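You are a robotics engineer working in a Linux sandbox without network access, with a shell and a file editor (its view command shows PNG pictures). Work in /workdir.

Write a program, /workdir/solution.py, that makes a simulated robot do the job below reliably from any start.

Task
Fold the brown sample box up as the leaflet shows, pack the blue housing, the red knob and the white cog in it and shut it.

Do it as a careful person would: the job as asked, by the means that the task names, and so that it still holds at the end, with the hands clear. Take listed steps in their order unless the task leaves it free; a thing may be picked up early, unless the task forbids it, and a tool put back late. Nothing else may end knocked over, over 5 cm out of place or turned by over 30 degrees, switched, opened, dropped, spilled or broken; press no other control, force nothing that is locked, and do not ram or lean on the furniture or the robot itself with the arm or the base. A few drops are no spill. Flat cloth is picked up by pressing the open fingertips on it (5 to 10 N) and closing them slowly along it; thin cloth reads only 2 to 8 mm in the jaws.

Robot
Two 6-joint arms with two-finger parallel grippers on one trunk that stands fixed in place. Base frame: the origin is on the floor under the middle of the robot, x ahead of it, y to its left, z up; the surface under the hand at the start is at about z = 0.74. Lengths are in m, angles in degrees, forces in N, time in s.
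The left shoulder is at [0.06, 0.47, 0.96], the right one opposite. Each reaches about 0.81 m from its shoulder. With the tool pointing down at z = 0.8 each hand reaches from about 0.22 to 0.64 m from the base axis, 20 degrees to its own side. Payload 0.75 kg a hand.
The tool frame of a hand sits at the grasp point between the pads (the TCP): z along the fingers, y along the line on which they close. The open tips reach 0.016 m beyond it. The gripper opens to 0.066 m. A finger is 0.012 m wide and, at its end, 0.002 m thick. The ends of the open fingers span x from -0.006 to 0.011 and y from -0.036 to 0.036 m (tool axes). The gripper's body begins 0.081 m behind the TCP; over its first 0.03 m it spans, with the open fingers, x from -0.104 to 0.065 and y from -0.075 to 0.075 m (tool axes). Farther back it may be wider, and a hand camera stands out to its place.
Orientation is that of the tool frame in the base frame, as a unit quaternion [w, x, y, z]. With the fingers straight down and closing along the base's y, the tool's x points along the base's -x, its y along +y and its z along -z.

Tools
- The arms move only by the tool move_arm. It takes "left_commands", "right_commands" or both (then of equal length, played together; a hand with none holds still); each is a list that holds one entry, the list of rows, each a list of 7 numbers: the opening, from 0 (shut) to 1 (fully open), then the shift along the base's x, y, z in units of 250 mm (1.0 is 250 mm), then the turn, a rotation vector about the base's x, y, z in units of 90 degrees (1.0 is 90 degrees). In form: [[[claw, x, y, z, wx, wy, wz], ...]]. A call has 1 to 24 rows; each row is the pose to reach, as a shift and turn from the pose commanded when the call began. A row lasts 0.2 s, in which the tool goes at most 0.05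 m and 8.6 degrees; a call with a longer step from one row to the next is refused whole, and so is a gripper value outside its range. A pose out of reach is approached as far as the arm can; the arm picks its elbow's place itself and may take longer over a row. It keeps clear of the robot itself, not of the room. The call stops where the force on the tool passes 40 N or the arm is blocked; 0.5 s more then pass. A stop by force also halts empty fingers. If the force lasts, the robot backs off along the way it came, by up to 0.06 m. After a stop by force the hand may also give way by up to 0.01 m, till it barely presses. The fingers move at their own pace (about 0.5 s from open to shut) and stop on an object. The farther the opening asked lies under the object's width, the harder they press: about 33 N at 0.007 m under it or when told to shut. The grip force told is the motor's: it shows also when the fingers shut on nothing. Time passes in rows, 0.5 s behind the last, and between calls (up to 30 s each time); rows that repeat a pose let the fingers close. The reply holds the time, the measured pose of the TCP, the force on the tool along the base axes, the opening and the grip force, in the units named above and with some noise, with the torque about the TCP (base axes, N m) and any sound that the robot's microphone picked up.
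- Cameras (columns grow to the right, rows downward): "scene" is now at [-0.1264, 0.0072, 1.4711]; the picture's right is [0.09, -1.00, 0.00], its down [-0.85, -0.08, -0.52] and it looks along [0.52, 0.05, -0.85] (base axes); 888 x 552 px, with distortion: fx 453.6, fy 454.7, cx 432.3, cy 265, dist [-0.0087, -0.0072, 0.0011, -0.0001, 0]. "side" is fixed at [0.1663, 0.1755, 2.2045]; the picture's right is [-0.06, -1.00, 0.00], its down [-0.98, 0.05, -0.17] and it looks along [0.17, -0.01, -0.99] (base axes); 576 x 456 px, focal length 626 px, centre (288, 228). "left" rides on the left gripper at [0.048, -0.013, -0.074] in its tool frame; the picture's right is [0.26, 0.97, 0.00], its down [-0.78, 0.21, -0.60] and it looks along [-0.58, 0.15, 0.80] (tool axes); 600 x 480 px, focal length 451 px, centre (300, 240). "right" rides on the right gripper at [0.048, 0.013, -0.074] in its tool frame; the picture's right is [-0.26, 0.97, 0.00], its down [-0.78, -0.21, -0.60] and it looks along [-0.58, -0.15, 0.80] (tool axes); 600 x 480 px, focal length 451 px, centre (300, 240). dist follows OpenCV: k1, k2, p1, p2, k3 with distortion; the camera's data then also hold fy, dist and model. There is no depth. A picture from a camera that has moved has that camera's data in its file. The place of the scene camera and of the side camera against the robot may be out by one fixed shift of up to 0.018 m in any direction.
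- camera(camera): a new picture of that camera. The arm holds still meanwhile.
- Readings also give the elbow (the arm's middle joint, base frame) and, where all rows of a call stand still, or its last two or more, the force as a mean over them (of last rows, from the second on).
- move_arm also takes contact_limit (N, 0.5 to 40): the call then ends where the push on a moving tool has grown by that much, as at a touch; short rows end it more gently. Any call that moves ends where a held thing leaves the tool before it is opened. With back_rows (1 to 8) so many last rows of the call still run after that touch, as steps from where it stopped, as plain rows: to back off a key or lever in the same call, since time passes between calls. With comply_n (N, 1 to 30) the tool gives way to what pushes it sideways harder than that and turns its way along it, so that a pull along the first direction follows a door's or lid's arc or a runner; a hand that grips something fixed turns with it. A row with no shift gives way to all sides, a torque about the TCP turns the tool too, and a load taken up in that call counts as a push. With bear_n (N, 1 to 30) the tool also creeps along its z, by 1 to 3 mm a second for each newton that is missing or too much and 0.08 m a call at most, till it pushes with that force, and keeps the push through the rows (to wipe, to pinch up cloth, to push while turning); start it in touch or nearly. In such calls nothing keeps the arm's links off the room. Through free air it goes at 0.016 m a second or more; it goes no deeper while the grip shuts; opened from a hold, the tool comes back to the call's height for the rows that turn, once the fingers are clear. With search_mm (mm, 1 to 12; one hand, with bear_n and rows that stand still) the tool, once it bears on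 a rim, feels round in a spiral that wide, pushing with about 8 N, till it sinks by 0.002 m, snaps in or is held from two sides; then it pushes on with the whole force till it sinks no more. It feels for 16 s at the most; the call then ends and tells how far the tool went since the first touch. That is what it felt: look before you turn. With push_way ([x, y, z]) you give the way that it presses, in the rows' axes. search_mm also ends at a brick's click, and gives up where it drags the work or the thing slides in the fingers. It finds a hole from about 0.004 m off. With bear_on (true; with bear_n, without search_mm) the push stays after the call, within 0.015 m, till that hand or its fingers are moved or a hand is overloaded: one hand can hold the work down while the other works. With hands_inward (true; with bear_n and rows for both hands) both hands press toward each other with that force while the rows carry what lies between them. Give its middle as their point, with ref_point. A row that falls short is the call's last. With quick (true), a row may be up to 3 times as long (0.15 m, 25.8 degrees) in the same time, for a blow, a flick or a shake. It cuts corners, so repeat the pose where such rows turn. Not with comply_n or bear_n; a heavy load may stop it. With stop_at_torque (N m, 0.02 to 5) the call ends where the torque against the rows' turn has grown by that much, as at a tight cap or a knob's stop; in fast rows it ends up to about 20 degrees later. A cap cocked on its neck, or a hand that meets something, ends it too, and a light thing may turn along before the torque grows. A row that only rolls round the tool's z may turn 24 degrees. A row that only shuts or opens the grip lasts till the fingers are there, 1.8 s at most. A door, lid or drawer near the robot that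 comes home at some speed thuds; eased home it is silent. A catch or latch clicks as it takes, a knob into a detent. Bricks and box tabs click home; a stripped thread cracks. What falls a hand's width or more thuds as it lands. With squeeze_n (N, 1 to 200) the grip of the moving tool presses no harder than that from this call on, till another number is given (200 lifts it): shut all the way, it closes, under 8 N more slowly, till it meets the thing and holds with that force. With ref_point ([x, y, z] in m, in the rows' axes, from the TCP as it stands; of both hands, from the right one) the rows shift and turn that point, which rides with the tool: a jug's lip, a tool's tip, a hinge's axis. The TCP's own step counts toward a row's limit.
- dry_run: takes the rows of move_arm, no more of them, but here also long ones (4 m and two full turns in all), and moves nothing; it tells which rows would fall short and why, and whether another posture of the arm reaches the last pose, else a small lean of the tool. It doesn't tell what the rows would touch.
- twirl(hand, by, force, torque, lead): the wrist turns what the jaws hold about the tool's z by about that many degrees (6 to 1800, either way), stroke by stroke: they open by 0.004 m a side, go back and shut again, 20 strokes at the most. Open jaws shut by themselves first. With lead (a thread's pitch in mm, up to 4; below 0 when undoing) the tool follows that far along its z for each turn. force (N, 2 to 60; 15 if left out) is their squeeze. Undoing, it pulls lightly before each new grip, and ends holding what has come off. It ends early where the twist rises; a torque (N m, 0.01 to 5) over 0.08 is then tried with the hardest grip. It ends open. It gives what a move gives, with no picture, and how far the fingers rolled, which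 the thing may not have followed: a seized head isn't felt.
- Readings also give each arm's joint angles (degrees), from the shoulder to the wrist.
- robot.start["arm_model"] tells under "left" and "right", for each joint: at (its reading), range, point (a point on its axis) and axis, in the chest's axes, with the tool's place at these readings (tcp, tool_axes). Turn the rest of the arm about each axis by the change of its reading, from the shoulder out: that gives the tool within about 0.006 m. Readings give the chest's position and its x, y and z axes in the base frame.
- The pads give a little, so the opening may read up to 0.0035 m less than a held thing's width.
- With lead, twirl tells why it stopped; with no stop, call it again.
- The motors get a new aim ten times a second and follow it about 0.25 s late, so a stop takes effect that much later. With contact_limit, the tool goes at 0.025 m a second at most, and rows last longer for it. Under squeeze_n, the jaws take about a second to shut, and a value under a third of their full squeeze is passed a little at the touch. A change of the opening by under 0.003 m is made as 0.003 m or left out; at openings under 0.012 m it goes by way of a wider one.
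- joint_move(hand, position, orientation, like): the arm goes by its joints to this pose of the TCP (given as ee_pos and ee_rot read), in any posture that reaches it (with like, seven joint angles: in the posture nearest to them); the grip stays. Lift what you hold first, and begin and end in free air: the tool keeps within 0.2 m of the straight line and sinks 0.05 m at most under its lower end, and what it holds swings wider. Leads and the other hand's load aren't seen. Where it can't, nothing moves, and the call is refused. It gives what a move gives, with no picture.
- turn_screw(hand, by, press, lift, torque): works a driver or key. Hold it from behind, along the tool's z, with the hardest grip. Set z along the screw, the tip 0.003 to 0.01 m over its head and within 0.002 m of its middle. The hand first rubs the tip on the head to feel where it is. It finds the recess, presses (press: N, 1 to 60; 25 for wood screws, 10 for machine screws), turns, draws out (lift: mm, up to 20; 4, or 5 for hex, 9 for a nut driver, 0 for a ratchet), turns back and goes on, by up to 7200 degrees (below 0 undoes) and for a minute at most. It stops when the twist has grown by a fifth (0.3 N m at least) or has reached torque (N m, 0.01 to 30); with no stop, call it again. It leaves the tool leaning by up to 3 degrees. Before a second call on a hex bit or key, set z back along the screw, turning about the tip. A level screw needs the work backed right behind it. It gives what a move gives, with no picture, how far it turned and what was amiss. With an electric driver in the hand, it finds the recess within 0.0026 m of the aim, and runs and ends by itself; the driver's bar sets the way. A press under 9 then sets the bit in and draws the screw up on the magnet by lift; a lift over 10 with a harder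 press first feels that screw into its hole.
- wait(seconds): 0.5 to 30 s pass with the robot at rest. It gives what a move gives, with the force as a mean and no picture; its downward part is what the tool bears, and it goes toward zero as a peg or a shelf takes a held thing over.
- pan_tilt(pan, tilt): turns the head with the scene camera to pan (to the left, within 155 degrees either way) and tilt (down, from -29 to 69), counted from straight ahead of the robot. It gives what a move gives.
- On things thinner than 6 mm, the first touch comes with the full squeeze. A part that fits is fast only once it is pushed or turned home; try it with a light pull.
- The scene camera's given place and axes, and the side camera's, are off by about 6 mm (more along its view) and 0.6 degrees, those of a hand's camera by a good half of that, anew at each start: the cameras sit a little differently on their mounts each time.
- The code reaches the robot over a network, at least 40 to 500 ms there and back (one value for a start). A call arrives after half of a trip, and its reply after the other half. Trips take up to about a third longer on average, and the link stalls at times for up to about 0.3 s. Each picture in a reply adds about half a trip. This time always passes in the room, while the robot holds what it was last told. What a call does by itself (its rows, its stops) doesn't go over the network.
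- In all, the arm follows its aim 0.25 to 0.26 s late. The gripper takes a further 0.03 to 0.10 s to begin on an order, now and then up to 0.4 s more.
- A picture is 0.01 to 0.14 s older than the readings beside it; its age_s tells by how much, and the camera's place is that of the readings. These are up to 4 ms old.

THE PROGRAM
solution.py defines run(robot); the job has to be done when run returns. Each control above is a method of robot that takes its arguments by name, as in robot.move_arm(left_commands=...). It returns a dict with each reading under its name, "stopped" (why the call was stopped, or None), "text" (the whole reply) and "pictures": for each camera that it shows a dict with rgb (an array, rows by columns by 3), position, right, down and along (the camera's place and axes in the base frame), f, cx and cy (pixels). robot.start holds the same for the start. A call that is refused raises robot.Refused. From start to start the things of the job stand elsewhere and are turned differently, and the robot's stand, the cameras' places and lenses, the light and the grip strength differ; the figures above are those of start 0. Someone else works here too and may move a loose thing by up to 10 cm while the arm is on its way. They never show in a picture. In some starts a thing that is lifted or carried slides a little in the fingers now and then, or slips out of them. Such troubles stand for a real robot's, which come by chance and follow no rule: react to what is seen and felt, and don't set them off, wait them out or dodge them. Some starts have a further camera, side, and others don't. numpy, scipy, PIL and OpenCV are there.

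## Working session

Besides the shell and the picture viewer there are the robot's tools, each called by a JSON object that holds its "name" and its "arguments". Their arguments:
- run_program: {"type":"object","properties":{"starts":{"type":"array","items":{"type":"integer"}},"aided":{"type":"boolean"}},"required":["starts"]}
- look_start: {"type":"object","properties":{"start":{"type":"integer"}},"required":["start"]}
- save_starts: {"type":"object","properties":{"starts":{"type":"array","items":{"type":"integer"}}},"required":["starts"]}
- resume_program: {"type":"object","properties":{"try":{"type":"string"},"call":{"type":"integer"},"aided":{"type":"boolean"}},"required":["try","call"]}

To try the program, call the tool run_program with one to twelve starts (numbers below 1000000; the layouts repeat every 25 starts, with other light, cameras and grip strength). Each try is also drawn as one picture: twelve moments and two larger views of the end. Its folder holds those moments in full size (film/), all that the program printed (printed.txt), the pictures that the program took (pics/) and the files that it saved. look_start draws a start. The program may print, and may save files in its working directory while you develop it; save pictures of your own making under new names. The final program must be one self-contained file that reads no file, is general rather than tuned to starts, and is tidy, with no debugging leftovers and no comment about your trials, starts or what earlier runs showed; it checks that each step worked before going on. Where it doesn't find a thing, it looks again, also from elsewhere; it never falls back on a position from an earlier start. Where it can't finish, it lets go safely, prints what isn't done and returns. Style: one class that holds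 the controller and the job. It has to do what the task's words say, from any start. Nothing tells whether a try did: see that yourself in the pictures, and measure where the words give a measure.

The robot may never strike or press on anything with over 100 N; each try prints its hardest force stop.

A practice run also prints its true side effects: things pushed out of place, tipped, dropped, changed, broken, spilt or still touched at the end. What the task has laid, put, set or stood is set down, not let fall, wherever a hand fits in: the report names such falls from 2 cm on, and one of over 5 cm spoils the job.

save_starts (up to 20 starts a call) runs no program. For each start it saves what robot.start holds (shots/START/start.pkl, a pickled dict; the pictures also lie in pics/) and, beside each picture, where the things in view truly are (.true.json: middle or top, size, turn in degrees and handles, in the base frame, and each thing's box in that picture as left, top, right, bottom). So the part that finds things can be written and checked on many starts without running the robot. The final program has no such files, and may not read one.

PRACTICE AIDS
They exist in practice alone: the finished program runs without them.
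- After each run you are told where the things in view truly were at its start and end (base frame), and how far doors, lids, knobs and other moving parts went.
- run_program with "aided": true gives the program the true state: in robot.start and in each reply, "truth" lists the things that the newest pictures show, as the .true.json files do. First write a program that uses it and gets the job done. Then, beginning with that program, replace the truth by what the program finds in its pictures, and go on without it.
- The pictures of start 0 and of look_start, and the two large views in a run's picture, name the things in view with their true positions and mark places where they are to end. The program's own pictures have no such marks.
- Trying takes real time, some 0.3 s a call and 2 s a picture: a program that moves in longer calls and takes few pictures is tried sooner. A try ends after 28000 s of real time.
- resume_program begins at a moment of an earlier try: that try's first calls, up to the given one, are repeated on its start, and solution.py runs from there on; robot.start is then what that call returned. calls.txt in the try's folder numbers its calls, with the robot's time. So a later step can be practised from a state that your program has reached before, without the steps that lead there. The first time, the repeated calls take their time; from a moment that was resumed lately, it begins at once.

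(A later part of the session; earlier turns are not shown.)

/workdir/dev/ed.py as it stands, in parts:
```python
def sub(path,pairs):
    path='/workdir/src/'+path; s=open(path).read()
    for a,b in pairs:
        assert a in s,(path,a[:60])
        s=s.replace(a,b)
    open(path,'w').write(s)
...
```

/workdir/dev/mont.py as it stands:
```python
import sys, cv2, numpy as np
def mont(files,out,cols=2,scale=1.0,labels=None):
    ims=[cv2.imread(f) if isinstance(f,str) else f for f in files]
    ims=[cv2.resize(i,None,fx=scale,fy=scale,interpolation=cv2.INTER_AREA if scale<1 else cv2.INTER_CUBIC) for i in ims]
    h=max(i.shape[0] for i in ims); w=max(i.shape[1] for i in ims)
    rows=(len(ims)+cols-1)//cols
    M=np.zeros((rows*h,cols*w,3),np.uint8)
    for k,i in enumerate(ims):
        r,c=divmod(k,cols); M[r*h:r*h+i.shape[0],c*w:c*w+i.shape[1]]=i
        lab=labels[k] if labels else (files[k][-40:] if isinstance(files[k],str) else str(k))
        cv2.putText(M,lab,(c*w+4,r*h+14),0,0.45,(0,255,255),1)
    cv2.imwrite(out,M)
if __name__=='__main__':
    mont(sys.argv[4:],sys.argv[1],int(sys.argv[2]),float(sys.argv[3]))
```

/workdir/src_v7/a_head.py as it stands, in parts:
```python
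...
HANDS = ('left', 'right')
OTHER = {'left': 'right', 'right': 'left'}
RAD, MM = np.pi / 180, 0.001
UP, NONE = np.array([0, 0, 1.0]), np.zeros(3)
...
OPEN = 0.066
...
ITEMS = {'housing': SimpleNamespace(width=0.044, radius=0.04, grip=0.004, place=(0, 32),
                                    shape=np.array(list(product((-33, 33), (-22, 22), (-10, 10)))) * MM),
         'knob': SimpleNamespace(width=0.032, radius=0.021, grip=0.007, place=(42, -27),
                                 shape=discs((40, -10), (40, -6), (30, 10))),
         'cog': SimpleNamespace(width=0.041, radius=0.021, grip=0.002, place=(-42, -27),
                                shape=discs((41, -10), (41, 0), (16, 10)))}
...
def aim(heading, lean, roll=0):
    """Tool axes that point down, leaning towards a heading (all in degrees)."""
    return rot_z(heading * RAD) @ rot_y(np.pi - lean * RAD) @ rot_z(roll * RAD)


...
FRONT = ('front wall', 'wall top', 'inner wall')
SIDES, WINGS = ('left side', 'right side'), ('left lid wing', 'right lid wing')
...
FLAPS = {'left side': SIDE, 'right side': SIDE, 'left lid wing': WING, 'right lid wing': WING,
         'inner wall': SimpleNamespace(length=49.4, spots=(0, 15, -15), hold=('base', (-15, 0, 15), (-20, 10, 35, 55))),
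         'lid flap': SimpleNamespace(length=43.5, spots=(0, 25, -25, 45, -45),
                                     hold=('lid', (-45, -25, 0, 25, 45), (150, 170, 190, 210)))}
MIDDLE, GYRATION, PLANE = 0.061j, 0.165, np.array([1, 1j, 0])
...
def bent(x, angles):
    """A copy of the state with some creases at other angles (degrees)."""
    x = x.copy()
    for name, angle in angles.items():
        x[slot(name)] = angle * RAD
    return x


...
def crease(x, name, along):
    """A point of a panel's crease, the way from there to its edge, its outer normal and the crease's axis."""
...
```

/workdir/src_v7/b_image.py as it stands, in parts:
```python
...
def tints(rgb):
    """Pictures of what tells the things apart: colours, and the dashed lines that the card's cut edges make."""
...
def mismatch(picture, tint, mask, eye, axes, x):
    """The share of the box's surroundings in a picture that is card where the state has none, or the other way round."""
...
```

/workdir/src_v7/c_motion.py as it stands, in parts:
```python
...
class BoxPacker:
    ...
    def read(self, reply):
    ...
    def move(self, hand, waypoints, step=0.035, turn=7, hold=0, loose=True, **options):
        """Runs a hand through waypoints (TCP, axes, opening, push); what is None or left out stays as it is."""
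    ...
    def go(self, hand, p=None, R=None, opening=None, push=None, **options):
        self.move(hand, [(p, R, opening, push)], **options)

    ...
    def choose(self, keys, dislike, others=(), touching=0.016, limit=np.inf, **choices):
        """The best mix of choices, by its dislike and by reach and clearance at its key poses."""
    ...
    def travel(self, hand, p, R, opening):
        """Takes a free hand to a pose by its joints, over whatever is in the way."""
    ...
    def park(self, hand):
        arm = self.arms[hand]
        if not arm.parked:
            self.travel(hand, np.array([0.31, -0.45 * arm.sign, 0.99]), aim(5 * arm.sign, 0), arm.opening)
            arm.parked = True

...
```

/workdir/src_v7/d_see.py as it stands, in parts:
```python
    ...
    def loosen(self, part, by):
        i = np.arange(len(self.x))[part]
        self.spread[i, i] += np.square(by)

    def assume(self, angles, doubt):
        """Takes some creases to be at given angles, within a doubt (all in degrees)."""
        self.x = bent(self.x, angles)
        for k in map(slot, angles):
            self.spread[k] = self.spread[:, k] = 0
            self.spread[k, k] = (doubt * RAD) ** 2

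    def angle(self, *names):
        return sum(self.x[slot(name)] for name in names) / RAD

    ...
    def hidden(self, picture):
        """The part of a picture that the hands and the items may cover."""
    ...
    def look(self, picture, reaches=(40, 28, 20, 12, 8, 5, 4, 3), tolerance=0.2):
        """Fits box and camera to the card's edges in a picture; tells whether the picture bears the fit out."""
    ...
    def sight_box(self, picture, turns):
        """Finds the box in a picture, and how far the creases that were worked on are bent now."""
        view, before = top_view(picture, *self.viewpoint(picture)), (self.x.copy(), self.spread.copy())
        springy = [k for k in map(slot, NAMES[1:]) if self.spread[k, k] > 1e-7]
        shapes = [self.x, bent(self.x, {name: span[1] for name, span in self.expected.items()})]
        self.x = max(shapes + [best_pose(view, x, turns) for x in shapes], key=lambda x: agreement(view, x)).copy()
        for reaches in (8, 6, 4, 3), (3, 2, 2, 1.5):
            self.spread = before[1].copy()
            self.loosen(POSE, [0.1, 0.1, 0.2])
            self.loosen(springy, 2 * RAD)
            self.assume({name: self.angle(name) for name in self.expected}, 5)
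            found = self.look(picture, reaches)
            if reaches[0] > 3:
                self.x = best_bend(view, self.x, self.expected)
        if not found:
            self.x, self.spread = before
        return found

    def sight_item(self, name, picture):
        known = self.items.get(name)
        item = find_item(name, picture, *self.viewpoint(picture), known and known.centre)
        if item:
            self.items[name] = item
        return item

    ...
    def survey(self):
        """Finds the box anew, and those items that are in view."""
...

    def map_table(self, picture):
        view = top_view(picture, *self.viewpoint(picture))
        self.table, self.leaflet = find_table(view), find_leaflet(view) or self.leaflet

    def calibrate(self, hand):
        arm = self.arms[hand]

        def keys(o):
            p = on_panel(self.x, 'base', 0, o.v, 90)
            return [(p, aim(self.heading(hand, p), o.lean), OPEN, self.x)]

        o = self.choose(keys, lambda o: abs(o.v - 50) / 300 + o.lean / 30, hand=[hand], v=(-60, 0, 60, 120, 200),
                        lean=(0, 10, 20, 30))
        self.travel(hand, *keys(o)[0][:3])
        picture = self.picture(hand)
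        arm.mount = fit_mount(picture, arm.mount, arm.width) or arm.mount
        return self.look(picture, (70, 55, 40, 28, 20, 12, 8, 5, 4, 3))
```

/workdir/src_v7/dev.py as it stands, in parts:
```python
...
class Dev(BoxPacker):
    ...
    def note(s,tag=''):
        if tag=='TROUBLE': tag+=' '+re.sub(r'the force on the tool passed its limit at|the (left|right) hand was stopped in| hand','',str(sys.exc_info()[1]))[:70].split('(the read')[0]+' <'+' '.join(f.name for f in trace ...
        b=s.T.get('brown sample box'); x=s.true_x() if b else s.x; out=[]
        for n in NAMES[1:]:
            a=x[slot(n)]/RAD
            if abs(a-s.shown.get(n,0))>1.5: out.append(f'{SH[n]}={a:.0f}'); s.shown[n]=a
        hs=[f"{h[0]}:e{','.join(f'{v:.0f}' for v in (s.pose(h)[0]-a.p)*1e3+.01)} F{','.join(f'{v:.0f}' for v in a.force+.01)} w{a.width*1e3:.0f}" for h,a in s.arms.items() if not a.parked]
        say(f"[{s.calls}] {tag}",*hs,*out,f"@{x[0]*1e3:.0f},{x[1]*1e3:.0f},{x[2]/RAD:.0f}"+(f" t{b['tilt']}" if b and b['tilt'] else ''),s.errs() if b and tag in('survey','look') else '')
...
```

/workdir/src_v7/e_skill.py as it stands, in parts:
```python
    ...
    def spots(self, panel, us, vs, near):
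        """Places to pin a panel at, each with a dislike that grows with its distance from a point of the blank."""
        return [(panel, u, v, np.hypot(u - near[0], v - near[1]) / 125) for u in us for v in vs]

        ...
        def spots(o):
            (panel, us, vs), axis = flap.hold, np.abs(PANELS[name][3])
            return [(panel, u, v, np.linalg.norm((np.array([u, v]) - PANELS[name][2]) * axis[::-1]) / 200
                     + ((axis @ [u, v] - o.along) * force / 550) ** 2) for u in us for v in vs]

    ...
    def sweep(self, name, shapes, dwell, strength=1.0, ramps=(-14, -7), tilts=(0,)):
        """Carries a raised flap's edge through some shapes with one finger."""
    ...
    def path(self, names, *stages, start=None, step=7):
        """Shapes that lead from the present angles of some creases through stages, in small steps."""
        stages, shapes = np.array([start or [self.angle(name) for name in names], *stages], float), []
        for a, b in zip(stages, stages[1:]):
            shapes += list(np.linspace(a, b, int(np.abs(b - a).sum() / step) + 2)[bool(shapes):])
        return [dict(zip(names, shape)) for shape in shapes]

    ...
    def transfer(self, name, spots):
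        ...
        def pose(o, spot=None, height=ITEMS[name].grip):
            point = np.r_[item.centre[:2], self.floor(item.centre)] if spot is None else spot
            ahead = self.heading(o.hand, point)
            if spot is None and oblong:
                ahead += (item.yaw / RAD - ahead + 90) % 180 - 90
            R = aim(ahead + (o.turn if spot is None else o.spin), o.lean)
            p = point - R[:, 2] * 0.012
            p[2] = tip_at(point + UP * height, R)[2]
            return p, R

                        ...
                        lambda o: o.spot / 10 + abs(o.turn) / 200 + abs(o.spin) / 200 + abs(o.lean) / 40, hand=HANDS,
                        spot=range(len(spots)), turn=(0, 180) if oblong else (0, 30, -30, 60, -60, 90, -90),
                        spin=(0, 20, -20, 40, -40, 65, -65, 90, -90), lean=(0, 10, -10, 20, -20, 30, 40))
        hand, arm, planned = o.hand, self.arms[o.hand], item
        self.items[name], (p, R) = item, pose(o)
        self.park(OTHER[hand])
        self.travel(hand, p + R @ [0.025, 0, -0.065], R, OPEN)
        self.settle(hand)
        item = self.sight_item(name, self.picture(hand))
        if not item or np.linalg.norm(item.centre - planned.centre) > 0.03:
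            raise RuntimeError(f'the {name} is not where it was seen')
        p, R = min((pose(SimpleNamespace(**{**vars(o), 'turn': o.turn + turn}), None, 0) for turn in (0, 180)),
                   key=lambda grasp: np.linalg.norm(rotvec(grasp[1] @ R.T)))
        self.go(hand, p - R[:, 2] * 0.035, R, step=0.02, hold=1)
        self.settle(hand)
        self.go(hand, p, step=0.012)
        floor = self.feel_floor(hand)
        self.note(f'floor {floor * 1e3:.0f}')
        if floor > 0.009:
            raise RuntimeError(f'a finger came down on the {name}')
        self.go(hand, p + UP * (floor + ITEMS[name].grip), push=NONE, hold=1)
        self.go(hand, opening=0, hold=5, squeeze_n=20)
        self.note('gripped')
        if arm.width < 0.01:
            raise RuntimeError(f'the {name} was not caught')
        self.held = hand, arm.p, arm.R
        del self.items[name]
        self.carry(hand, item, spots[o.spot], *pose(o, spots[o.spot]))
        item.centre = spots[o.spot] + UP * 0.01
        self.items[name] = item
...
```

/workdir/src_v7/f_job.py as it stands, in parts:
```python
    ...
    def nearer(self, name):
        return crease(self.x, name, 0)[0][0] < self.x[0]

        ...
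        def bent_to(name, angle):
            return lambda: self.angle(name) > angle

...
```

```bash
cd /workdir && cat src/f_job.py src/dev.py build.py dev/ed.py
```

```text
    # ------------------------------------------------------------ the job

    def station(self, x, y, margin):
        """A pose for the box square to the robot: near x, y, but a margin behind the table's edge and off the leaflet."""
        way = 1 if np.cos(self.x[2]) > 0 else -1
        pose = np.array([max(x, self.table.front + margin), y * way, np.pi / 2 * (1 - way)])
        pose[0] -= max(0.016 - self.leaflet_gap(pose), 0)
        return pose

    def make_room(self, goal):
        """Moves the items that lie in the box's way to a goal to places that it never comes near; tells if any was."""
        def gap(poses, centre, radius):
            balls = np.array([[*point[:2], TABLE, radius] for point in centre])
            return np.min([card_gap(panel_frames(np.r_[pose, self.x[ANGLES]]), balls) for pose in poses], axis=0)

        way = [self.on_way(goal, share) for share in np.linspace(0, 1, 9)]
        later, moved = way + [self.station(*station) for station in STATIONS.values()], False
        for name in ITEMS:
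            if name not in self.items:
                self.search(name)
            item = self.items[name]
            if self.inside(name) or gap(way, [item.centre], item.radius)[0] > 0.025:
                continue
            spots = np.array(list(product(np.arange(self.table.front + 0.06, 0.53, 0.03),
                                          np.arange(max(self.table.right + 0.05, -0.48), 0.5, 0.03), [TABLE])))
            others = np.array([[*other.centre, other.radius] for other in self.items.values() if other is not item])
            balls = np.c_[spots + UP * 0.05, np.full(len(spots), item.radius)]
            spare = np.minimum.reduce([gap(later, spots, item.radius), ball_gap(balls, others) - 0.025, self.room(balls) + 0.03])
            effort = np.linalg.norm(spots - item.centre, axis=1) + 1.5 * np.abs(spots[:, 0] - 0.4) + over((0.045 - spare) * 40)
            self.transfer(name, spots[np.argsort(effort)[:6]])
            self.survey()
            moved = True
        return moved

    def effort(self, name):
        """How hard a side is to fold where the blank lies."""
        rim = on_edges(panel_frames(bent(self.x, {name: 45})))
        cramped = self.room(np.insert(rim[rim[:, 2] > TABLE + 0.02], 3, 0, axis=1)).min() < 0.005
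        plans = self.plan_edge(name, lambda o, shape, back=0.0: self.at_edge(o, name, shape, 0, back), self.path([name], [153]), 7)
        return (20 * cramped - 2 * self.raised(name) + self.prised[name] / 3 + 0.6 * self.nearer(name)
                + sum(o.cost for o in plans))

    def square_up(self):
        """Nudges the flat blank until both arms can work well on one of its sides."""
        while self.nudges < 9:
            self.make_room(self.x[POSE])
            goal = self.station(*STATIONS['flat'])
            off = np.abs(np.r_[goal[:2] - self.x[:2], wrap(goal[2] - self.x[2])])
            if (off < [0.09, 0.05, 15 * RAD]).all() or min(map(self.effort, SIDES)) < 2.8:
                return
            o = self.plan_nudge(goal)
            self.nudges += 1
            if not self.make_room(pushed(self.x[POSE], o.point, o.way, o.length)):
                self.nudge(o)
                self.survey()

    def bring(self, station):
        """Slides the box to where the arms can do the next step."""
        for _ in range(5):
            goal = self.station(*STATIONS[station])
            self.make_room(goal)
            if (np.abs(goal[:2] - self.x[:2]) < [0.011, 0.018]).all() and abs(wrap(goal[2] - self.x[2])) < 6 * RAD:
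                return
            self.slide_box([name for name in SIDES if self.angle(name) > 60], goal)
            self.survey()

    def raised(self, name):
        """Whether a flap's edge is far enough off the table for a finger to get a hold on it."""
        c, way, _, _ = crease(self.x, name, 0)
        return c[2] + way[2] * FLAPS[name].length * MM > TABLE + CARD / 2 + 0.004

    def lift(self, name, creases, angles, force):
        if not self.raised(name):
            self.prise(name, self.path(creases, angles), force * min(1 + 0.15 * self.prised[name], 1.4))
            self.survey()
        return self.raised(name)

    def fold_flap(self, name, goal, dwell, **options):
        if self.lift(name, [name], [29], 18):
            self.sweep(name, self.path([name], [goal]), dwell, **options)

    def nearer(self, name):
        return crease(self.x, name, 0)[0][0] < self.x[0]

    def standing(self):
        """The sides that stand well enough."""
        return [name for name in SIDES if self.angle(name) > (84 if self.swept[name] < 2 else 77)]

    def fold_side(self):
        names = [name for name in SIDES if name not in self.standing()]
        name = max(names, key=self.angle)
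        if max(map(self.angle, SIDES)) < 60:
            self.square_up()
            name = min(names, key=self.effort)
        elif self.angle(name) < 60:
            self.bring('near side' if self.nearer(name) else 'far side')
        self.fold_flap(name, 163, 6)

    def fold_front(self):
        if self.angle('front wall') > 38:
            self.roll_front()
        elif self.lift('inner wall', FRONT, (10, 7, 22), 14):
            self.raise_front()

    def pack(self, name):
        self.search(name)
        self.transfer(name, [on_panel(self.x, 'base', *ITEMS[name].place, 1.5)])
        self.stowed.add(name)

    def packed(self, name):
        return self.inside(name) and (name in self.stowed or self.troubles > 3)

    def inside(self, name):
        item = self.items.get(name)
        if item is None or self.angle(*FRONT) < 250:
            return False
        u, v, _ = (item.centre - on_panel(self.x, 'base', 0, 0)) @ rot_z(self.x[2])
        return abs(u) < 0.08 and abs(v) < 0.07

    def steps(self):
        """The steps of the job: what each does, where, how it is done and how it is known to be done."""
        def bent_to(name, angle):
            return lambda: self.angle(name) > angle

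        steps = [('find the box', None, self.prepare, lambda: self.prepared),
                 ('fold one side', None, self.fold_side, self.standing),
                 ('fold the other side', None, self.fold_side, lambda: len(self.standing()) == 2)]
        steps += [(f'fold the {name}', 'front', partial(self.fold_ear, name), bent_to(name, 72)) for name in EARS]
        steps += [('lock the front wall', 'front', self.fold_front, lambda: self.angle(*FRONT) > 250)]
        steps += [(f'fold the {name}', 'wings', partial(self.fold_flap, name, 155, 6), bent_to(name, 82)) for name in WINGS]
        steps += [('fold the lid flap', 'wings', partial(self.fold_flap, 'lid flap', 108, 4, tilts=(-15, 0, -25)),
                   bent_to('lid flap', 36)),
                  ('raise the back wall', 'lid', partial(self.swing_lid, False), bent_to('back wall', 40))]
        steps += [(f'pack the {name}', 'lid', partial(self.pack, name), partial(self.packed, name)) for name in ITEMS]
        return steps + [('shut the lid', 'lid', partial(self.swing_lid, True), lambda: self.angle('back wall', 'lid') > 168)]

    def prepare(self):
        self.read(self.robot.pan_tilt(pan=0, tilt=55))
        self.map_table(self.survey())
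        for hand in HANDS:
            self.calibrate(hand)
            self.park(hand)
        self.map_table(self.survey())
        self.prepared = True

    def recover(self):
        """Puts back what is held, lets go of the box and takes the hands away."""
        if self.held and self.arms[self.held[0]].width > 0.01:
            hand, p, R = self.held
            here = self.arms[hand].p
            high = max(here[2], TABLE + 0.09)
            self.move(hand, [(np.r_[here[:2], high], None, 0), (np.r_[p[:2], high], R), (p,)], step=0.02, hold=1)
            self.set_down(hand)
        self.held = None
        for hand, arm in sorted(self.arms.items(), key=lambda entry: entry[1].width < 0.8 * MM):
            if not arm.parked:
                self.go(hand, arm.p + UP * 0.002, push=NONE)
                self.go(hand, opening=min(arm.width + 0.015 * (arm.width > 0.8 * MM), OPEN), hold=2)
                self.go(hand, arm.p - arm.R[:, 2] * 0.03 + UP * 0.03, step=0.015)
        for hand in HANDS:
            self.park(hand)

    def achieve(self, station, work, done):
        """Works on a step, and looks at the outcome, until it is done or there have been too many tries."""
        self.troubles, upset = 0, False
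        for _ in range(8):
            try:
                if upset:
                    self.recover()
                    self.survey()
                    upset = False
                if not done():
                    if station:
                        self.bring(station)
                    work()
                    self.survey()
                if done():
                    return True
            except (RuntimeError, self.robot.Refused) as trouble:
                print(f'Trying again: {trouble}.')
                self.note('TROUBLE')
                self.troubles, upset = self.troubles + 1, True
        return False

    def run(self):
        todo = self.steps()
        while todo and self.achieve(*todo[0][1:]):
            self.mark(todo[0][0])
            todo.pop(0)
        try:
            self.recover()
        except (RuntimeError, self.robot.Refused) as trouble:
            print(f'The hands could not be taken away: {trouble}.')
        print('Not done: ' + ', '.join(step[0] for step in todo) + '.' if todo else 'The box is folded, packed and shut.')


def run(robot):
    BoxPacker(robot).run()

import pickle, base64, time, traceback
np.set_printoptions(suppress=True,linewidth=200,precision=2)
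SH={'left front ear':'lfe','right front ear':'rfe','left back ear':'lbe','right back ear':'rbe','left side':'ls','right side':'rs','front wall':'fw','wall top':'wt','inner wall':'iw','back wall':'bw','lid':'lid','left lid wing':'lw','right lid wing':'rw','lid flap':'fl'}
FULL={'housing':'blue housing','knob':'red knob','cog':'white cog'}
def say(*a): open('notes.txt','a').write(' '.join(map(str,a))+'\n')
class Tap:
    def __init__(s,r,job): s.r,s.job,s.start,s.Refused=r,job,r.start,r.Refused
    def __getattr__(s,n):
        def f(**kw):
            r=getattr(s.r,n)(**kw); s.job.tap(n,r); return r
        return f
class Stop(Exception): pass
class Dev(BoxPacker):
    def __init__(s,robot,state=None):
        s.T={}; s.calls=0; s.log=[]; s.shown={}; s.step=0; s.wrong=0; s.tap('start',robot.start); s.calls=0
        if state: s.__dict__.update(dict(nudges=0,troubles=0,prepared=True,located=True,stowed=set(),swept=dict.fromkeys(FLAPS,0))|pickle.loads(base64.b64decode(state))); s.robot=Tap(robot,s); s.log=[]
        else: BoxPacker.__init__(s,Tap(robot,s))
    def tap(s,n,r):
        s.calls+=1
        if r.get('stopped') and n!='start': say('   STOP',n,r['stopped'][:90])
        for t in r.get('truth') or []: s.T[t['name']]=t
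        for l in r.get('text','').split('\n'):
            if any(k in l for k in('click','thud','sound','crack')) and n!='start': say('   SOUND',l[:150])
        s.log.append({k:v for k,v in r.items() if k!='pictures'}|{'call':s.calls,'cams':{c:{k:v for k,v in p.items() if k!='rgb'} for c,p in r.get('pictures',{}).items()},'T':dict(s.T),
          'state':pickle.dumps({k:v for k,v in s.__dict__.items() if k in('x','spread','arms','items','leaflet','table','expected')}) if n=='camera' else None})
    def true_x(s):
        x=np.zeros(17); b=s.T.get('brown sample box')
        if b: x[:3]=[*b['centre'][:2],b['yaw']*RAD]
        for n,t in s.T.items():
            if 'now' in t and n[17:] in INDEX: x[slot(n[17:])]=t['now']*RAD
        return x
    def errs(s):
        d=s.x[SHAPE]-s.true_x()
        return f"err {d[0]*1e3:.0f},{d[1]*1e3:.0f},{wrap(d[2])/RAD:.1f} "+' '.join(f'{SH[n]}{d[slot(n)]/RAD:+.0f}' for n in NAMES[1:] if abs(d[slot(n)])>4*RAD)+f' w{s.wrong:.2f}'
    def note(s,tag=''):
        if tag=='TROUBLE': tag+=' '+re.sub(r'the force on the tool passed its limit at|the (left|right) hand was stopped in| hand','',str(sys.exc_info()[1]))[:70].split('(the read')[0]+' <'+' '.join(f.name for f in traceback.extract_tb(sys.exc_info()[2])[2:] if f.name not in('move','w'))+'>'
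        b=s.T.get('brown sample box'); x=s.true_x() if b else s.x; out=[]
        for n in NAMES[1:]:
            a=x[slot(n)]/RAD
            if abs(a-s.shown.get(n,0))>1.5: out.append(f'{SH[n]}={a:.0f}'); s.shown[n]=a
        hs=[f"{h[0]}:e{','.join(f'{v:.0f}' for v in (s.pose(h)[0]-a.p)*1e3+.01)} F{','.join(f'{v:.0f}' for v in a.force+.01)} w{a.width*1e3:.0f}" for h,a in s.arms.items() if not a.parked]
        say(f"[{s.calls}] {tag}",*hs,*out,f"@{x[0]*1e3:.0f},{x[1]*1e3:.0f},{x[2]/RAD:.0f}"+(f" t{b['tilt']}" if b and b['tilt'] else ''),s.errs() if b and tag in('survey','look') else '')
    def move(s,hand,waypoints,**k):
        if sys._getframe(1).f_code.co_name not in TRACE or len(waypoints)<4: return BoxPacker.move(s,hand,waypoints,**k)
        n=len(waypoints); st=max(1,n//8); cuts=[*range(0,n,st),n]
        if 'tail' in TRACE:
            if not k.get('hold'): return BoxPacker.move(s,hand,waypoints,**k)
            cuts=[0,*range(max(n-4,1),n+1)]
        for i,j in zip(cuts,cuts[1:]): BoxPacker.move(s,hand,waypoints[i:j],**k); s.note(f'.{j}')
    def dwell(s,t):
        s.note('peak'); BoxPacker.dwell(s,t)
    def look(s,p,*a,**k):
        ok=BoxPacker.look(s,p,*a,**k)
        if p['camera'] in HANDS and (not ok or s.wrong>.08 or VERBOSE): s.note('look')
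        return ok
    def sight_item(s,n,p):
        it=BoxPacker.sight_item(s,n,p); t=s.T.get(FULL[n])
        if t and (not it or np.linalg.norm((it.centre-t['centre'])[:2])>.012): say('   item',n,p['camera'],it and ((it.centre-t['centre'])[:2]*1e3).round(),np.array(t['centre']))
        return it
    def tell(s,o): return ' '.join(f'{k[:4]}={v:.3g}' if not isinstance(v,str) else v for k,v in o.__dict__.items() if k not in('floor','spot','point','way'))
    def choose(s,*a,**k):
        o=BoxPacker.choose(s,*a,**k)
        if o and sys._getframe(1).f_code.co_name not in('plan_hold','plan','<listcomp>') and (VERBOSE or o.cost>2.5): say('   ',sys._getframe(1).f_code.co_name,s.tell(o))
        return o
    def plan(s,*a,**k):
        o,h=BoxPacker.plan(s,*a,**k)
        if sys._getframe(2).f_code.co_name!='effort' and (VERBOSE or o.cost+h.cost>4): say('   ',sys._getframe(2).f_code.co_name,s.tell(o),'|',s.tell(h))
        return o,h
    def steps(s): return BoxPacker.steps(s)[s.step:]
    def achieve(s,station,work,done):
        n=[0]
        def w():
            n[0]+=1
            if n[0]>TRIES: raise Stop('tries')
            work()
        return BoxPacker.achieve(s,station,w,done)
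    def mark(s,tag):
        s.step+=1; say(f'== {s.step} [{s.calls}] {tag}'); pickle.dump({k:v for k,v in s.__dict__.items() if k not in('robot','log')},open(f'state_{s.step}.pkl','wb'))
        if s.step>=TO: raise Stop('end')
import sys
def print(*a): say('PRINT',*a) if not str(a[0]).startswith('Trying') else 0
def run(robot):
    j=Dev(robot,STATE)
    try: j.run()
    except Stop as e: print('stop',e,'step',j.step)
    except Exception as e: print(repr(e)[:300],[(f.name,f.lineno) for f in traceback.extract_tb(e.__traceback__)][-4:]); j.note('fail')
    pickle.dump(j.log,open('log.pkl','wb'))
import sys,base64,glob,pickle,re,os
"""build.py final | TO [run FROM]   (run like 063_start4; steps are numbered, 1=prepared ... 16=shut)"""
src=''.join(open(f).read() for f in sorted(glob.glob('src/[a-f]_*.py')))
if sys.argv[1]=='final':
    open('solution.py','w').write(''.join(l for l in src.splitlines(True) if not re.search(r'self\.(note|mark)\(|# dev',l))); sys.exit()
state=None
if len(sys.argv)>3:
    f=glob.glob(f'runs/{sys.argv[2]}*/state_{sys.argv[3]}.pkl')[0]; raw=open(f,'rb').read(); state=base64.b64encode(raw).decode()
    print(f,'call',pickle.loads(raw)['calls'])
open('solution.py','w').write(src+open('src/dev.py').read()+f'\nSTATE={state!r}\nVERBOSE={bool(os.environ.get("V"))}\nTRACE={os.environ.get("TRACE","").split()}\nTO={sys.argv[1]}\nTRIES={os.environ.get("TRIES",4)}\n')
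def sub(path,pairs):
    path='/workdir/src/'+path; s=open(path).read()
    for a,b in pairs:
        assert a in s,(path,a[:60])
        s=s.replace(a,b)
    open(path,'w').write(s)
def cut(path,start,end,new):
    path='/workdir/src/'+path; s=open(path).read(); i=s.index(start); j=s.index(end,i) if end else len(s)
    open(path,'w').write(s[:i]+new+s[j:])
```

```bash
cd /workdir && sed -n 272,352p src/e_skill.py; ls dev; cat runs/071_start12/notes.txt | cut -c1-170 | tail -50
```

```text
        foot, facing, half = self.leaflet
        rim = on_edges(panel_frames(np.r_[NONE, self.x[ANGLES]]))[::4] @ PLANE
        rim = (placed(pose[..., None, :], rim) - foot @ PLANE) / (facing @ PLANE)
        return np.where(np.abs(rim.imag) < half, rim.real, 1).min(-1)

    def on_way(self, goal, share):
        """The box's pose part way to a goal, kept off the leaflet."""
        pose = self.x[POSE] + np.r_[goal[:2] - self.x[:2], wrap(goal[2] - self.x[2])] * share
        return pose + self.leaflet[1] * max(0.012 - self.leaflet_gap(pose), 0) * min(share * 5, 1)

    def plan_nudge(self, goal):
        """The push on the flat blank's edge that brings it nearest to a goal."""
        outside = np.insert(on_edges(panel_frames(self.x), EDGE_POINTS + EDGE_NORMALS * 0.02), 3, 0.016, axis=1)
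        free = np.flatnonzero(card_gap(panel_frames(self.x), outside) > 0)[::9]
        points, ways, lengths = map(np.array, zip(*[
            (EDGE_POINTS[i] @ PLANE, -EDGE_NORMALS[i] @ PLANE * np.exp(1j * slant * RAD), length)
            for i in free for slant in (0, 15, -15) for length in (0.04, 0.085)]))

        after = pushed(self.x[POSE], points, ways, lengths)
        finger = np.minimum(placed(self.x[POSE], points - ways * 0.015).real, placed(after, points).real)
        off = np.c_[after[:, :2] - goal[:2], wrap(after[:, 2] - goal[2])] / [0.04, 0.04, 0.4]
        misses = (np.linalg.norm(off, axis=1) + 50 * (finger < self.table.front + 0.015)
                  + over((min(0.02, self.leaflet_gap(self.x[POSE])) - self.leaflet_gap(after)) / 0.006))

        def keys(o):
            o.point, o.way, o.length = points[o.push], ways[o.push], lengths[o.push]
            return [(*self.nudging(o, share), 0, self.x) for share in (-0.015 / o.length, 1)]

        return self.choose(keys, lambda o: misses[o.push] + o.lean / 100, touching=0.1, hand=HANDS,
                           push=range(len(points)), lean=(0, 15, 30), roll=(90, -90))

    def nudging(self, o, share):
        """The pose of the shut fingers part way through a push."""
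        spot = placed(pushed(self.x[POSE], o.point, o.way, o.length * share), o.point - o.way * 0.003)
        point = np.array([spot.real, spot.imag, TABLE])
        R = aim(self.heading(o.hand, point), o.lean, o.roll)
        return point - R[:, 2] * TIP, R

    def nudge(self, o):
        """Slides the flat blank with the fingertips at its edge, just off the table, on which they would stick."""
        hand, shares = o.hand, np.linspace(-0.015 / o.length, 1, 8)
        self.park(OTHER[hand])
        self.approach(hand, *self.nudging(o, shares[0]), 0)
        p, R = self.nudging(o, shares[0])
        self.go(hand, p + UP * 0.007, R, step=0.02, hold=1)
        self.settle(hand)
        self.go(hand, p, step=0.005)
        height = lift = self.feel_floor(hand) + 1.2 * MM
        for share in shares:
            p, R = self.nudging(o, share)
            self.go(hand, p + UP * lift, R, push=NONE, step=0.008, hold=1)
            lift += 0.7 * (p[2] + height - self.pose(hand)[0][2])
            self.note(f'nudge {(self.pose(hand)[0][2] - p[2] - height) * 1e3:.1f}')
        self.x[POSE] = pushed(self.x[POSE], o.point, o.way, o.length)
        self.let_go(hand)

    def slide_box(self, walls, goal):
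        """Takes the box by an upright wall and slides it as far towards a pose as one grip allows."""
        def pose(o, share):
            x = bent(self.x, {o.wall: self.angle(o.wall) + o.flex})
            x[POSE] = self.on_way(goal, share)
            c, way, _, axis = crease(x, o.wall, o.along)
            R = across(np.cross(UP, axis), axis, o.side, o.lean, x[slot(o.wall)] / RAD - 90)
            return tip_at(c + way * 0.026, R), R, 0.03, x

        def keys(o):
            return [pose(o, o.share * t) for t in (0, 0.5, 1)]

        o = self.choose(keys, lambda o: abs(o.along) / 150 + abs(o.lean) / 60 + 4 * (1 - o.share) + o.flex / 10,
                        hand=HANDS, wall=walls, along=(0, 40, -40), side=(1, -1), lean=(0, 15, -15, 30, -30, 40, -40),
                        share=(1, 0.7, 0.4), flex=(0, 8) if len(walls) == 1 else (0,))
        hand = o.hand
        self.park(OTHER[hand])
        self.approach(hand, *pose(o, 0)[:2], 0.04, 0.05)
        self.go(hand, *pose(o, 0)[:2], step=0.02, hold=1)
        self.settle(hand)
        self.clamp(hand, 15, o.wall)
        self.move(hand, [pose(o, share)[:2] for share in np.linspace(0, o.share, 9)[1:]], step=0.012, turn=3, hold=1)
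        self.x[POSE] = self.on_way(goal, o.share)
        self.go(hand, opening=0.04, hold=2)
        self.rise(hand, 0.06)
base.py
c1.py
data.py
deck2.py
e1.py
e10.py
e11.py
e12.py
e2.py
e3.py
e4.py
e5.py
e6.py
e7.py
e8.py
e9.py
ed.py
fake.py
fing.py
fitarm.py
fitk.py
flat.py
g1.py
geo.py
handov.py
kin.py
kin2.py
last.py
lg.py
m1.py
m2.py
m3.py
mont.py
ns.py
p1.py
p2.py
plot.py
raw.py
rect.py
s1.py
show.py
solution_071_final.py
st.py
st2.py
t1.py
t2.py
t3.py
t4.py
t5.py
t6.py
t7.py
t8.py
t_ear.py
t_item.py
t_jam.py
t_lid.py
t_see.py
t_swing.py
top.py
tx.py
vis1.py
x1.py
x2.py
[280] peak l:e2,3,2 F-19,22,9 w2 r:e-0,-0,0 F1,1,11 w0 rbe=148 @371,-2,2 
   item housing scene [  5. -11.] [0.38 0.43 0.75]
[288] survey rs=92 rbe=85 @371,-2,2 err 1,-6,-0.6 rfe+11 rbe-4 w0.01
== 7 [288] fold the right back ear
[306] at edge l:e0,1,-1 F2,-0,14 w0 r:e-1,1,0 F-7,-9,6 w66 @371,-2,2 
[307] pressed l:e1,1,-1 F3,-0,14 w0 r:e-0,2,0 F-2,-12,6 w66 @371,-2,2 
[308] prised l:e0,2,-2 F4,-0,15 w0 r:e-2,14,11 F1,-5,-6 w66 fw=15 wt=22 iw=15 @371,-1,2 
   item housing scene [  5. -11.] [0.38 0.43 0.75]
[314] survey fw=2 wt=6 iw=0 ls=90 @371,-1,2 err 0,-7,-0.6 wt-6 iw+6 rfe+11 w0.01
[333] peak l:e-2,4,-1 F-2,3,16 w0 r:e2,0,-1 F-7,-7,4 w66 fw=90 wt=14 iw=6 ls=88 lfe=90 rs=90 rfe=90 @371,-1,2 
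   item housing scene [  5. -11.] [0.38 0.43 0.75]
[340] survey fw=50 wt=8 iw=1 lfe=85 rfe=88 @371,-1,2 err 0,-7,-0.6 wt-8 lfe+5 lbe-5 rfe+10 w0.01
[357] roll l:e1,-1,-1 F0,1,13 w0 r:e3,2,2 F-5,-8,5 w36 fw=90 wt=98 iw=49 ls=90 lfe=90 rfe=90 @371,-1,2 
[358] pinch l:e2,-0,-1 F0,1,13 w0 r:e6,-3,8 F5,6,5 w9 wt=69 iw=111 @372,0,3 
[359] pinch l:e2,-0,-1 F1,-0,12 w0 r:e6,-1,10 F4,4,6 w8 @372,0,3 
[360] pinch l:e2,-0,-1 F-0,2,13 w0 r:e5,2,10 F5,7,4 w9 @372,0,3 
[361] pinch l:e2,-0,-1 F1,1,12 w0 r:e5,2,11 F-7,-10,14 w8 wt=76 iw=104 @372,0,3 
   SOUND heard: click, click
[362] pinch l:e2,-0,-1 F2,0,12 w0 r:e6,4,12 F-9,-12,16 w9 wt=80 iw=101 @372,0,3 
   item housing scene [  5. -11.] [0.38 0.43 0.75]
[368] survey @372,0,3 err 1,-7,-1.0 lbe-6 w0.02
== 8 [368] lock the front wall
[376] clamped r:e-1,-1,-3 F2,4,5 w2 @369,-1,2 
   item housing scene [  5. -11.] [0.38 0.43 0.75]
[381] survey @401,-130,1 err -0,-7,-0.0  w0.02
[401] at edge l:e1,-1,-1 F12,-4,16 w0 r:e0,0,-0 F-11,-14,9 w66 @401,-130,1 
[402] pressed l:e1,-1,-1 F13,-6,14 w0 r:e1,-0,-0 F-20,-15,9 w66 @401,-130,1 
[403] prised l:e1,-1,-1 F14,-4,15 w0 r:e8,0,11 F-14,-6,0 w66 lw=45 @401,-130,1 
   item housing scene [  5. -11.] [0.38 0.43 0.75]
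[409] survey lw=39 @401,-130,1 err -1,-6,-0.1  w0.02
[429] peak l:e-1,-0,-2 F2,-1,14 w0 r:e-3,-3,-7 F-9,-7,7 w66 lw=163 @401,-130,1 
   item housing scene [  5. -11.] [0.38 0.43 0.75]
[436] survey lw=98 @401,-130,1 err -1,-6,0.0 lw-35 w0.02
[449] look l:e-1,0,-2 F6,-5,11 w0 r:e-0,1,-0 F8,15,-4 w66 @401,-130,1 err -1,-6,0.0 lw-35 w0.17
[459] peak l:e-1,0,-2 F6,-5,12 w0 r:e6,-6,-8 F-6,-5,6 w66 lw=169 @401,-130,1 
   item housing scene [  5. -11.] [0.38 0.43 0.75]
[466] survey lw=102 @401,-130,1 err -1,-6,-0.1 lw-39 w0.02
[479] look l:e-1,2,-2 F4,-5,9 w0 r:e1,2,1 F-4,-10,3 w66 @401,-130,1 err -1,-6,-0.1 lw-39 w0.17
[489] peak l:e-1,2,-2 F4,-4,8 w0 r:e7,-9,-7 F-7,-10,7 w66 lw=168 @401,-130,1 
   item housing scene [  5. -11.] [0.38 0.43 0.75]
[496] survey lw=102 @401,-130,1 err -1,-6,-0.1 lw-39 w0.02
[507] look l:e0,-0,-1 F4,-3,9 w0 r:e1,-0,1 F-6,-11,2 w66 @401,-130,1 err -1,-6,0.0 lw-39 w0.17
[517] peak l:e0,-0,-1 F5,-3,10 w0 r:e6,-9,-8 F-6,-6,6 w66 lw=169 @401,-130,1 
   item housing scene [  5. -11.] [0.38 0.43 0.75]
[524] survey lw=102 @401,-130,1 err -1,-6,-0.1 lw-39 w0.02
[536] look l:e-1,0,-2 F2,-1,11 w0 r:e-1,-3,-1 F8,13,-6 w66 @401,-130,1 err -1,-6,-0.1 lw-39 w0.17
[546] peak l:e-1,0,-2 F2,-1,11 w0 r:e6,-9,-9 F1,3,6 w66 lw=171 @401,-130,1 
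   item housing scene [  5. -11.] [0.38 0.43 0.75]
[553] survey lw=103 @401,-130,1 err -1,-6,-0.1 lw-40 w0.01
PRINT stop tries step 8
```

```bash
cd /workdir && cat dev/t_see.py dev/t_item.py dev/last.py; tail -32 runs/071_start10/notes.txt | cut -c1-170
```

```text
"""t_see.py RUN calls...: redo the looks and draw them"""
exec(open('/workdir/dev/data.py').read())
def errs(x,T):
    d=x[SHAPE]-true_x(T)[SHAPE]
    return f"err {d[0]*1e3:.0f},{d[1]*1e3:.0f},{wrap(d[2])/RAD:.1f} "+' '.join(f'{SH[n]}{d[slot(n)]/RAD:+.0f}' for n in NAMES[1:] if abs(d[slot(n)])>3*RAD)
if __name__=='__main__':
    ims=[]
    for a in sys.argv[1:]:
        if '_' in a: run=a; continue
        for c,p,T,S,e in shots('runs/'+run):
            if e['call']==int(a):
                j=job(S); print(run,a,c,j.expected,end=' ')
                print(j.sight_box(p,range(-45,46,3)) if c=='scene' else j.look(p),errs(j.x,T),round(j.wrong,2)); ims.append(draw(j,p))
    mont([i if i.shape[0]==480 else cv2.copyMakeBorder(i,0,80,0,0,0) for i in ims],'v/m.png',min(3,len(ims)),0.8)
exec(open('/workdir/dev/data.py').read())
run,name,a,b=sys.argv[1],sys.argv[2],int(sys.argv[3]),int(sys.argv[4]); FULL={'housing':'blue housing','knob':'red knob','cog':'white cog'}
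ims=[]
for c,p,T,S,e in shots('runs/'+run):
    if a<=e['call']<=b and c in HANDS:
        j=job(S); it=find_item(name,p,*j.viewpoint(p),j.items[name].centre); t=np.array(T[FULL[name]]['centre'])
        print(e['call'],c,t,it and ((it.centre-t)*1e3).round(),it and round(it.misfit,2),'box err',((j.x[:2]-true_x(T)[:2])*1e3).round(),(j.x[JOINTS[c]]/RAD).round(1))
        im=p['rgb'][...,::-1].copy()
        if it:
            for q in project(p,*j.viewpoint(p),ITEMS[name].shape@rot_z(it.yaw).T+it.centre): cv2.circle(im,q.astype(int).tolist(),2,(0,255,0),-1)
        ims.append(im)
mont(ims[:3],'v/m.png',min(3,len(ims)),0.6)
import cv2,glob,sys
sys.path.insert(0,'dev')
from mont import mont
fs=sorted(glob.glob(f'runs/{sys.argv[1]}*/pics/*{sys.argv[4] if len(sys.argv)>4 else ""}.png'),key=lambda f:int(f.split('/')[-1].split('_')[0]))[int(sys.argv[2]):int(sys.argv[3]) or None]
ims=[]
for f in fs:
    i=cv2.imread(f)
    ims.append(cv2.resize(i[130:370,290:590],(600,480),interpolation=cv2.INTER_CUBIC) if 'scene' in f else i)
mont(ims,'v/m.png',min(3,len(ims)),0.8,[f[-14:] for f in fs])
[646] floor 0 l:e-1,2,0 F-9,1,17 w66 @376,-42,-2 
[648] gripped l:e-1,2,2 F4,-1,-1 w44 @376,-42,-2 
[655] set down l:e-1,2,-0 F2,-2,-7 w44 @376,-42,-2 
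   item housing left [ 10. -10.] [ 0.38 -0.    0.75]
[660] survey @376,-42,-2 err 4,3,0.4 wt+4 w0.02
== 13 [660] pack the housing
    transfer right turn=0 spin=40 lean=40 cost=3.48
[668] floor -2 r:e-1,-4,-2 F-16,-9,12 w66 @376,-42,-2 
[670] gripped r:e-1,-4,-4 F3,1,-8 w0 @376,-42,-2 
[670] TROUBLE the knob was not caught <pack transfer> r:e-1,-4,-4 F3,1,-8 w0 @376,-42,-2 
[675] survey @376,-42,-2 err 3,2,0.3 wt+4 lbe-4 rbe-4 w0.01
    transfer right turn=0 spin=40 lean=40 cost=3.98
[685] floor -3 r:e0,-2,-3 F-19,-9,12 w66 @376,-42,-2 
[687] gripped r:e0,-1,-1 F21,11,-9 w0 @376,-42,-2 
[687] TROUBLE the knob was not caught <pack transfer> r:e0,-1,-1 F21,11,-9 w0 @376,-42,-2 
[692] survey @376,-42,-2 err 4,3,0.3 wt+4 w0.01
    transfer right turn=0 spin=40 lean=40 cost=4.85
[701] floor -2 r:e0,0,-2 F-14,-7,13 w66 @376,-42,-2 
   STOP move_arm stopped in row 3 (right hand): the held thing left the tool; the commanded pose is now the
[706] gripped r:e1,-3,-2 F15,7,-10 w0 @376,-42,-2 
[706] TROUBLE the knob was not caught <pack transfer> r:e1,-3,-2 F15,7,-10 w0 @376,-42,-2 
[711] survey @376,-42,-2 err 3,3,0.3 wt+4 lbe-4 w0.01
    transfer right turn=0 spin=40 lean=40 cost=8.35
[721] floor -3 r:e-2,0,-3 F-13,-6,10 w66 @376,-42,-2 
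[723] gripped r:e-3,0,1 F8,4,-6 w0 @376,-42,-2 
[723] TROUBLE the knob was not caught <pack transfer> r:e-3,0,1 F8,4,-6 w0 @376,-42,-2 
[728] survey @376,-42,-2 err 3,2,0.1 wt+4 lid+4 lbe-5 rbe-5 w0.01
    transfer right turn=0 spin=20 lean=40 cost=12.3
[736] SHORT  can: row 3 (row 3: joint 2 at its end (1 is at the shoulder); short by 0.004 m and 0.0 degrees) r:e-2,-1,4 F-23,-11,5 w66 @376,-42,-2 
[737] TROUBLE the right fell short (row 3: joint 2 at its end (1 is at the shoulder) <pack transfer go> r:e-3,-1,-6 F10,5,5 w66 @376,-42,-2 
[742] survey @376,-42,-2 err 4,2,0.2 wt+4 lid+4 lbe-4 rbe-4 w0.01
PRINT stop tries step 13
```

```bash
cd /workdir && cat > /tmp/e.py <<'EOF'
exec(open('/workdir/dev/ed.py').read())
sub('d_see.py',[("self.loosen(springy, 2 * RAD)","self.loosen(springy, 1.2 * RAD)"),
("""    def map_table(self, picture):""",'''    def inspect(self, name):
        """Measures a flap's angle by a hand camera that sees its edge against the table, not against other card."""
        c, out, _, axis = crease(bent(self.x, {name: 0}), name, FLAPS[name].spots[0])

        def keys(o):
            eye = c - out * 0.07 + axis * o.along + UP * 0.19
            R = aim(np.angle((c - eye) @ PLANE, deg=True), 0)
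            return [(eye - R @ self.arms[o.hand].mount[0], R, OPEN, self.x)]

        o = self.choose(keys, lambda o: abs(abs(o.along) - 0.12) * 10, hand=HANDS, along=(0.12, -0.12, 0.16, -0.16))
        self.park(OTHER[o.hand])
        self.travel(o.hand, *keys(o)[0][:3])
        picture, before = self.picture(o.hand), (self.x.copy(), self.spread.copy())
        tint, mask, viewpoint = tints(picture['rgb']), self.hidden(picture), self.viewpoint(picture)
        self.assume({name: min(range(0, 106, 5), key=lambda angle: mismatch(picture, tint, mask, *viewpoint,
                                                                           bent(self.x, {name: angle})))}, 6)
        if not self.look(picture):
            self.x, self.spread = before
        self.note('look')

    def map_table(self, picture):''')])
sub('f_job.py',[("""            self.sweep(name, self.path([name], [goal]), dwell, **options)
""","""            self.sweep(name, self.path([name], [goal]), dwell, **options)
            if name in SIDES + WINGS and self.nearer(name):
                self.survey()
                self.inspect(name)
"""),
("""        def bent_to(name, angle):
            return lambda: self.angle(name) > angle
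""","""        def bent_to(angle, *names):
            return lambda: self.angle(*names) > angle
"""),
("bent_to(name, 72)","bent_to(72, name)"),("lambda: self.angle(*FRONT) > 250","bent_to(250, *FRONT)"),("bent_to(name, 82)","bent_to(82, name)"),
("bent_to('lid flap', 36)","bent_to(36, 'lid flap')"),("bent_to('back wall', 40)","bent_to(38, 'back wall', 'lid')"),
("lambda: self.angle('back wall', 'lid') > 168","bent_to(168, 'back wall', 'lid')")])
sub('e_skill.py',[("p = point - R[:, 2] * 0.012","p = point - R[:, 2] * 0.007"),
("""        item = self.sight_item(name, self.picture(hand))
        if not item or""","""        picture = self.picture(hand)
        item, eye = self.sight_item(name, picture), self.viewpoint(picture)[0]
        if not item or"""),
("""        self.go(hand, p + UP * (floor + ITEMS[name].grip), push=NONE, hold=1)
""","""        shift = (item.centre - eye) * floor / (item.centre - eye)[2]
        self.move(hand, [(p + UP * (floor + ITEMS[name].grip), None, None, NONE), (p + shift + UP * ITEMS[name].grip,)], hold=1)
""")])
EOF
python3 /tmp/e.py && grep -n "def nearer" -A2 src/f_job.py && V=1 python3 build.py 99 071_start12 8
```

```text
86:    def nearer(self, name):
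87-        return crease(self.x, name, 0)[0][0] < self.x[0]
88-
runs/071_start12/state_8.pkl call 368
```

```bash
cd /workdir && cat > /tmp/e.py <<'EOF'
exec(open('/workdir/dev/ed.py').read())
sub('e_skill.py',[("""        shift = (item.centre - eye) * floor / (item.centre - eye)[2]
        self.move(hand, [(p + UP * (floor + ITEMS[name].grip), None, None, NONE), (p + shift + UP * ITEMS[name].grip,)], hold=1)
""","""        p, parallax = p + UP * (floor + ITEMS[name].grip), (item.centre - eye) / (item.centre - eye)[2] - UP
        self.move(hand, [(p, None, None, NONE), (p + parallax * np.clip(floor, -0.005, 0.003),)], hold=1)
""")])
EOF
python3 /tmp/e.py && V=1 python3 build.py 99 071_start12 8
```

```text
runs/071_start12/state_8.pkl call 368
```

{"name": "resume_program", "arguments": {"try": "071_start12", "call": 368, "aided": true}}

```text
start 12: the program ran to its end; ended at 1426 s after 381 calls; force stops 0; side effects: none; picture: runs/072_start12/film.png
truly, at the start (base frame, m): brown sample box middle [0.396, 0.036, 0.741], turned -33.0 degrees; blue housing middle [0.377, 0.429, 0.75], turned 124.0 degrees; brown sample box inside top [0.397, 0.037, 0.743], turned -33.0 degrees; red knob middle [0.503, -0.283, 0.75], turned 7.0 degrees; white cog middle [0.398, -0.23, 0.75], turned -133.0 degrees; brown sample box inner wall middle [0.305, -0.105, 0.741], turned to -0.0 degrees (shut 90.0, open 0.0); brown sample box wall top middle [0.321, -0.08, 0.741], turned to -0.0 degrees (shut 90.0, open 0.0); brown sample box front wall middle [0.337, -0.055, 0.741], turned to -0.0 degrees (shut 90.0, open 0.0); brown sample box right front ear middle [0.437, -0.119, 0.741], turned to -0.0 degrees (shut 90.0, open 0.0); brown sample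 box left side middle [0.297, 0.1, 0.741], turned to -0.0 degrees (shut 90.0, open 0.0); brown sample box left front ear middle [0.239, 0.01, 0.741], turned to -0.0 degrees (shut 90.0, open 0.0); brown sample box right side middle [0.495, -0.029, 0.741], turned to 0.0 degrees (shut 90.0, open 0.0); brown sample box left back ear middle [0.356, 0.19, 0.741], turned to 0.0 degrees (shut 90.0, open 0.0); brown sample box back wall middle [0.455, 0.126, 0.741], turned to -0.0 degrees (shut 90.0, open 0.0); brown sample box left lid wing middle [0.423, 0.274, 0.741], turned to 0.0 degrees (shut 90.0, open 0.0); brown sample box right back ear middle [0.554, 0.062, 0.741], turned to 0.0 degrees (shut 90.0, open 0.0)
truly, at the end (base frame, m): brown sample box middle [0.381, -0.032, 0.741], turned -1.0 degrees; blue housing middle [0.384, 0.007, 0.753], turned 124.0 degrees; brown sample box inside top [0.381, -0.03, 0.743], turned -1.0 degrees; red knob middle [0.42, -0.06, 0.753], turned 33.0 degrees; white cog middle [0.335, -0.063, 0.753], turned -109.0 degrees; spacer tube middle [0.325, -0.707, 0.828], turned -90.0 degrees; trimmed frame middle [0.517, -0.676, 0.815], turned 179.0 degrees; spacer tube middle [0.325, -0.767, 0.828], turned -90.0 degrees; peg board middle [0.325, -0.737, 0.76], turned -90.0 degrees; trimmed frame middle [0.501, -0.744, 0.815], turned -1.0 degrees; brown sample box wall top middle [0.38, -0.11, 0.795], turned to 79.3 degrees (shut 90.0, open 0.0); brown sample box left front ear middle [0.318, -0.11, 0.768], turned to 89.6 degrees (shut 90.0, open 0.0); brown sample box front wall middle [0.38, -0.114, 0.768], turned to 89.6 degrees (shut 90.0, open 0.0); brown sample box inner wall middle [0.38, -0.106, 0.77], turned to 99.8 degrees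 (shut 90.0, open 0.0); brown sample box lid flap middle [0.38, -0.102, 0.771], turned to 87.0 degrees (shut 90.0, open 0.0); brown sample box right front ear middle [0.442, -0.111, 0.768], turned to 89.6 degrees (shut 90.0, open 0.0)
truly, parts that move: brown sample box inner wall turns from 90 (shut) to 0 (open) degrees: -0 at the start, -0 to 111.3 on the way, 99.8 at the end; brown sample box wall top turns from 90 (shut) to 0 (open) degrees: -0 at the start, -0 to 97.7 on the way, 79.3 at the end; brown sample box front wall turns from 90 (shut) to 0 (open) degrees: -0 at the start, -0 to 90.5 on the way, 89.6 at the end; brown sample box right front ear turns from 90 (shut) to 0 (open) degrees: -0 at the start, -55.8 to 148.6 on the way, 89.6 at the end; brown sample box left side turns from 90 (shut) to 0 (open) degrees: -0 at the start, -0 to 160.1 on the way, 89.8 at the end; brown sample box left front ear turns from 90 (shut) to 0 (open) degrees: -0 at the start, -75.8 to 144.7 on the way, 89.6 at the end; brown sample box right side turns from 90 (shut) to 0 (open) degrees: 0 at the start, 0 to 155 on the way, 89.9 at the end; brown sample box left back ear turns from 90 (shut) to 0 (open) degrees: 0 at the start, -75.7 to 147.5 on the way, 89.5 at the end
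```

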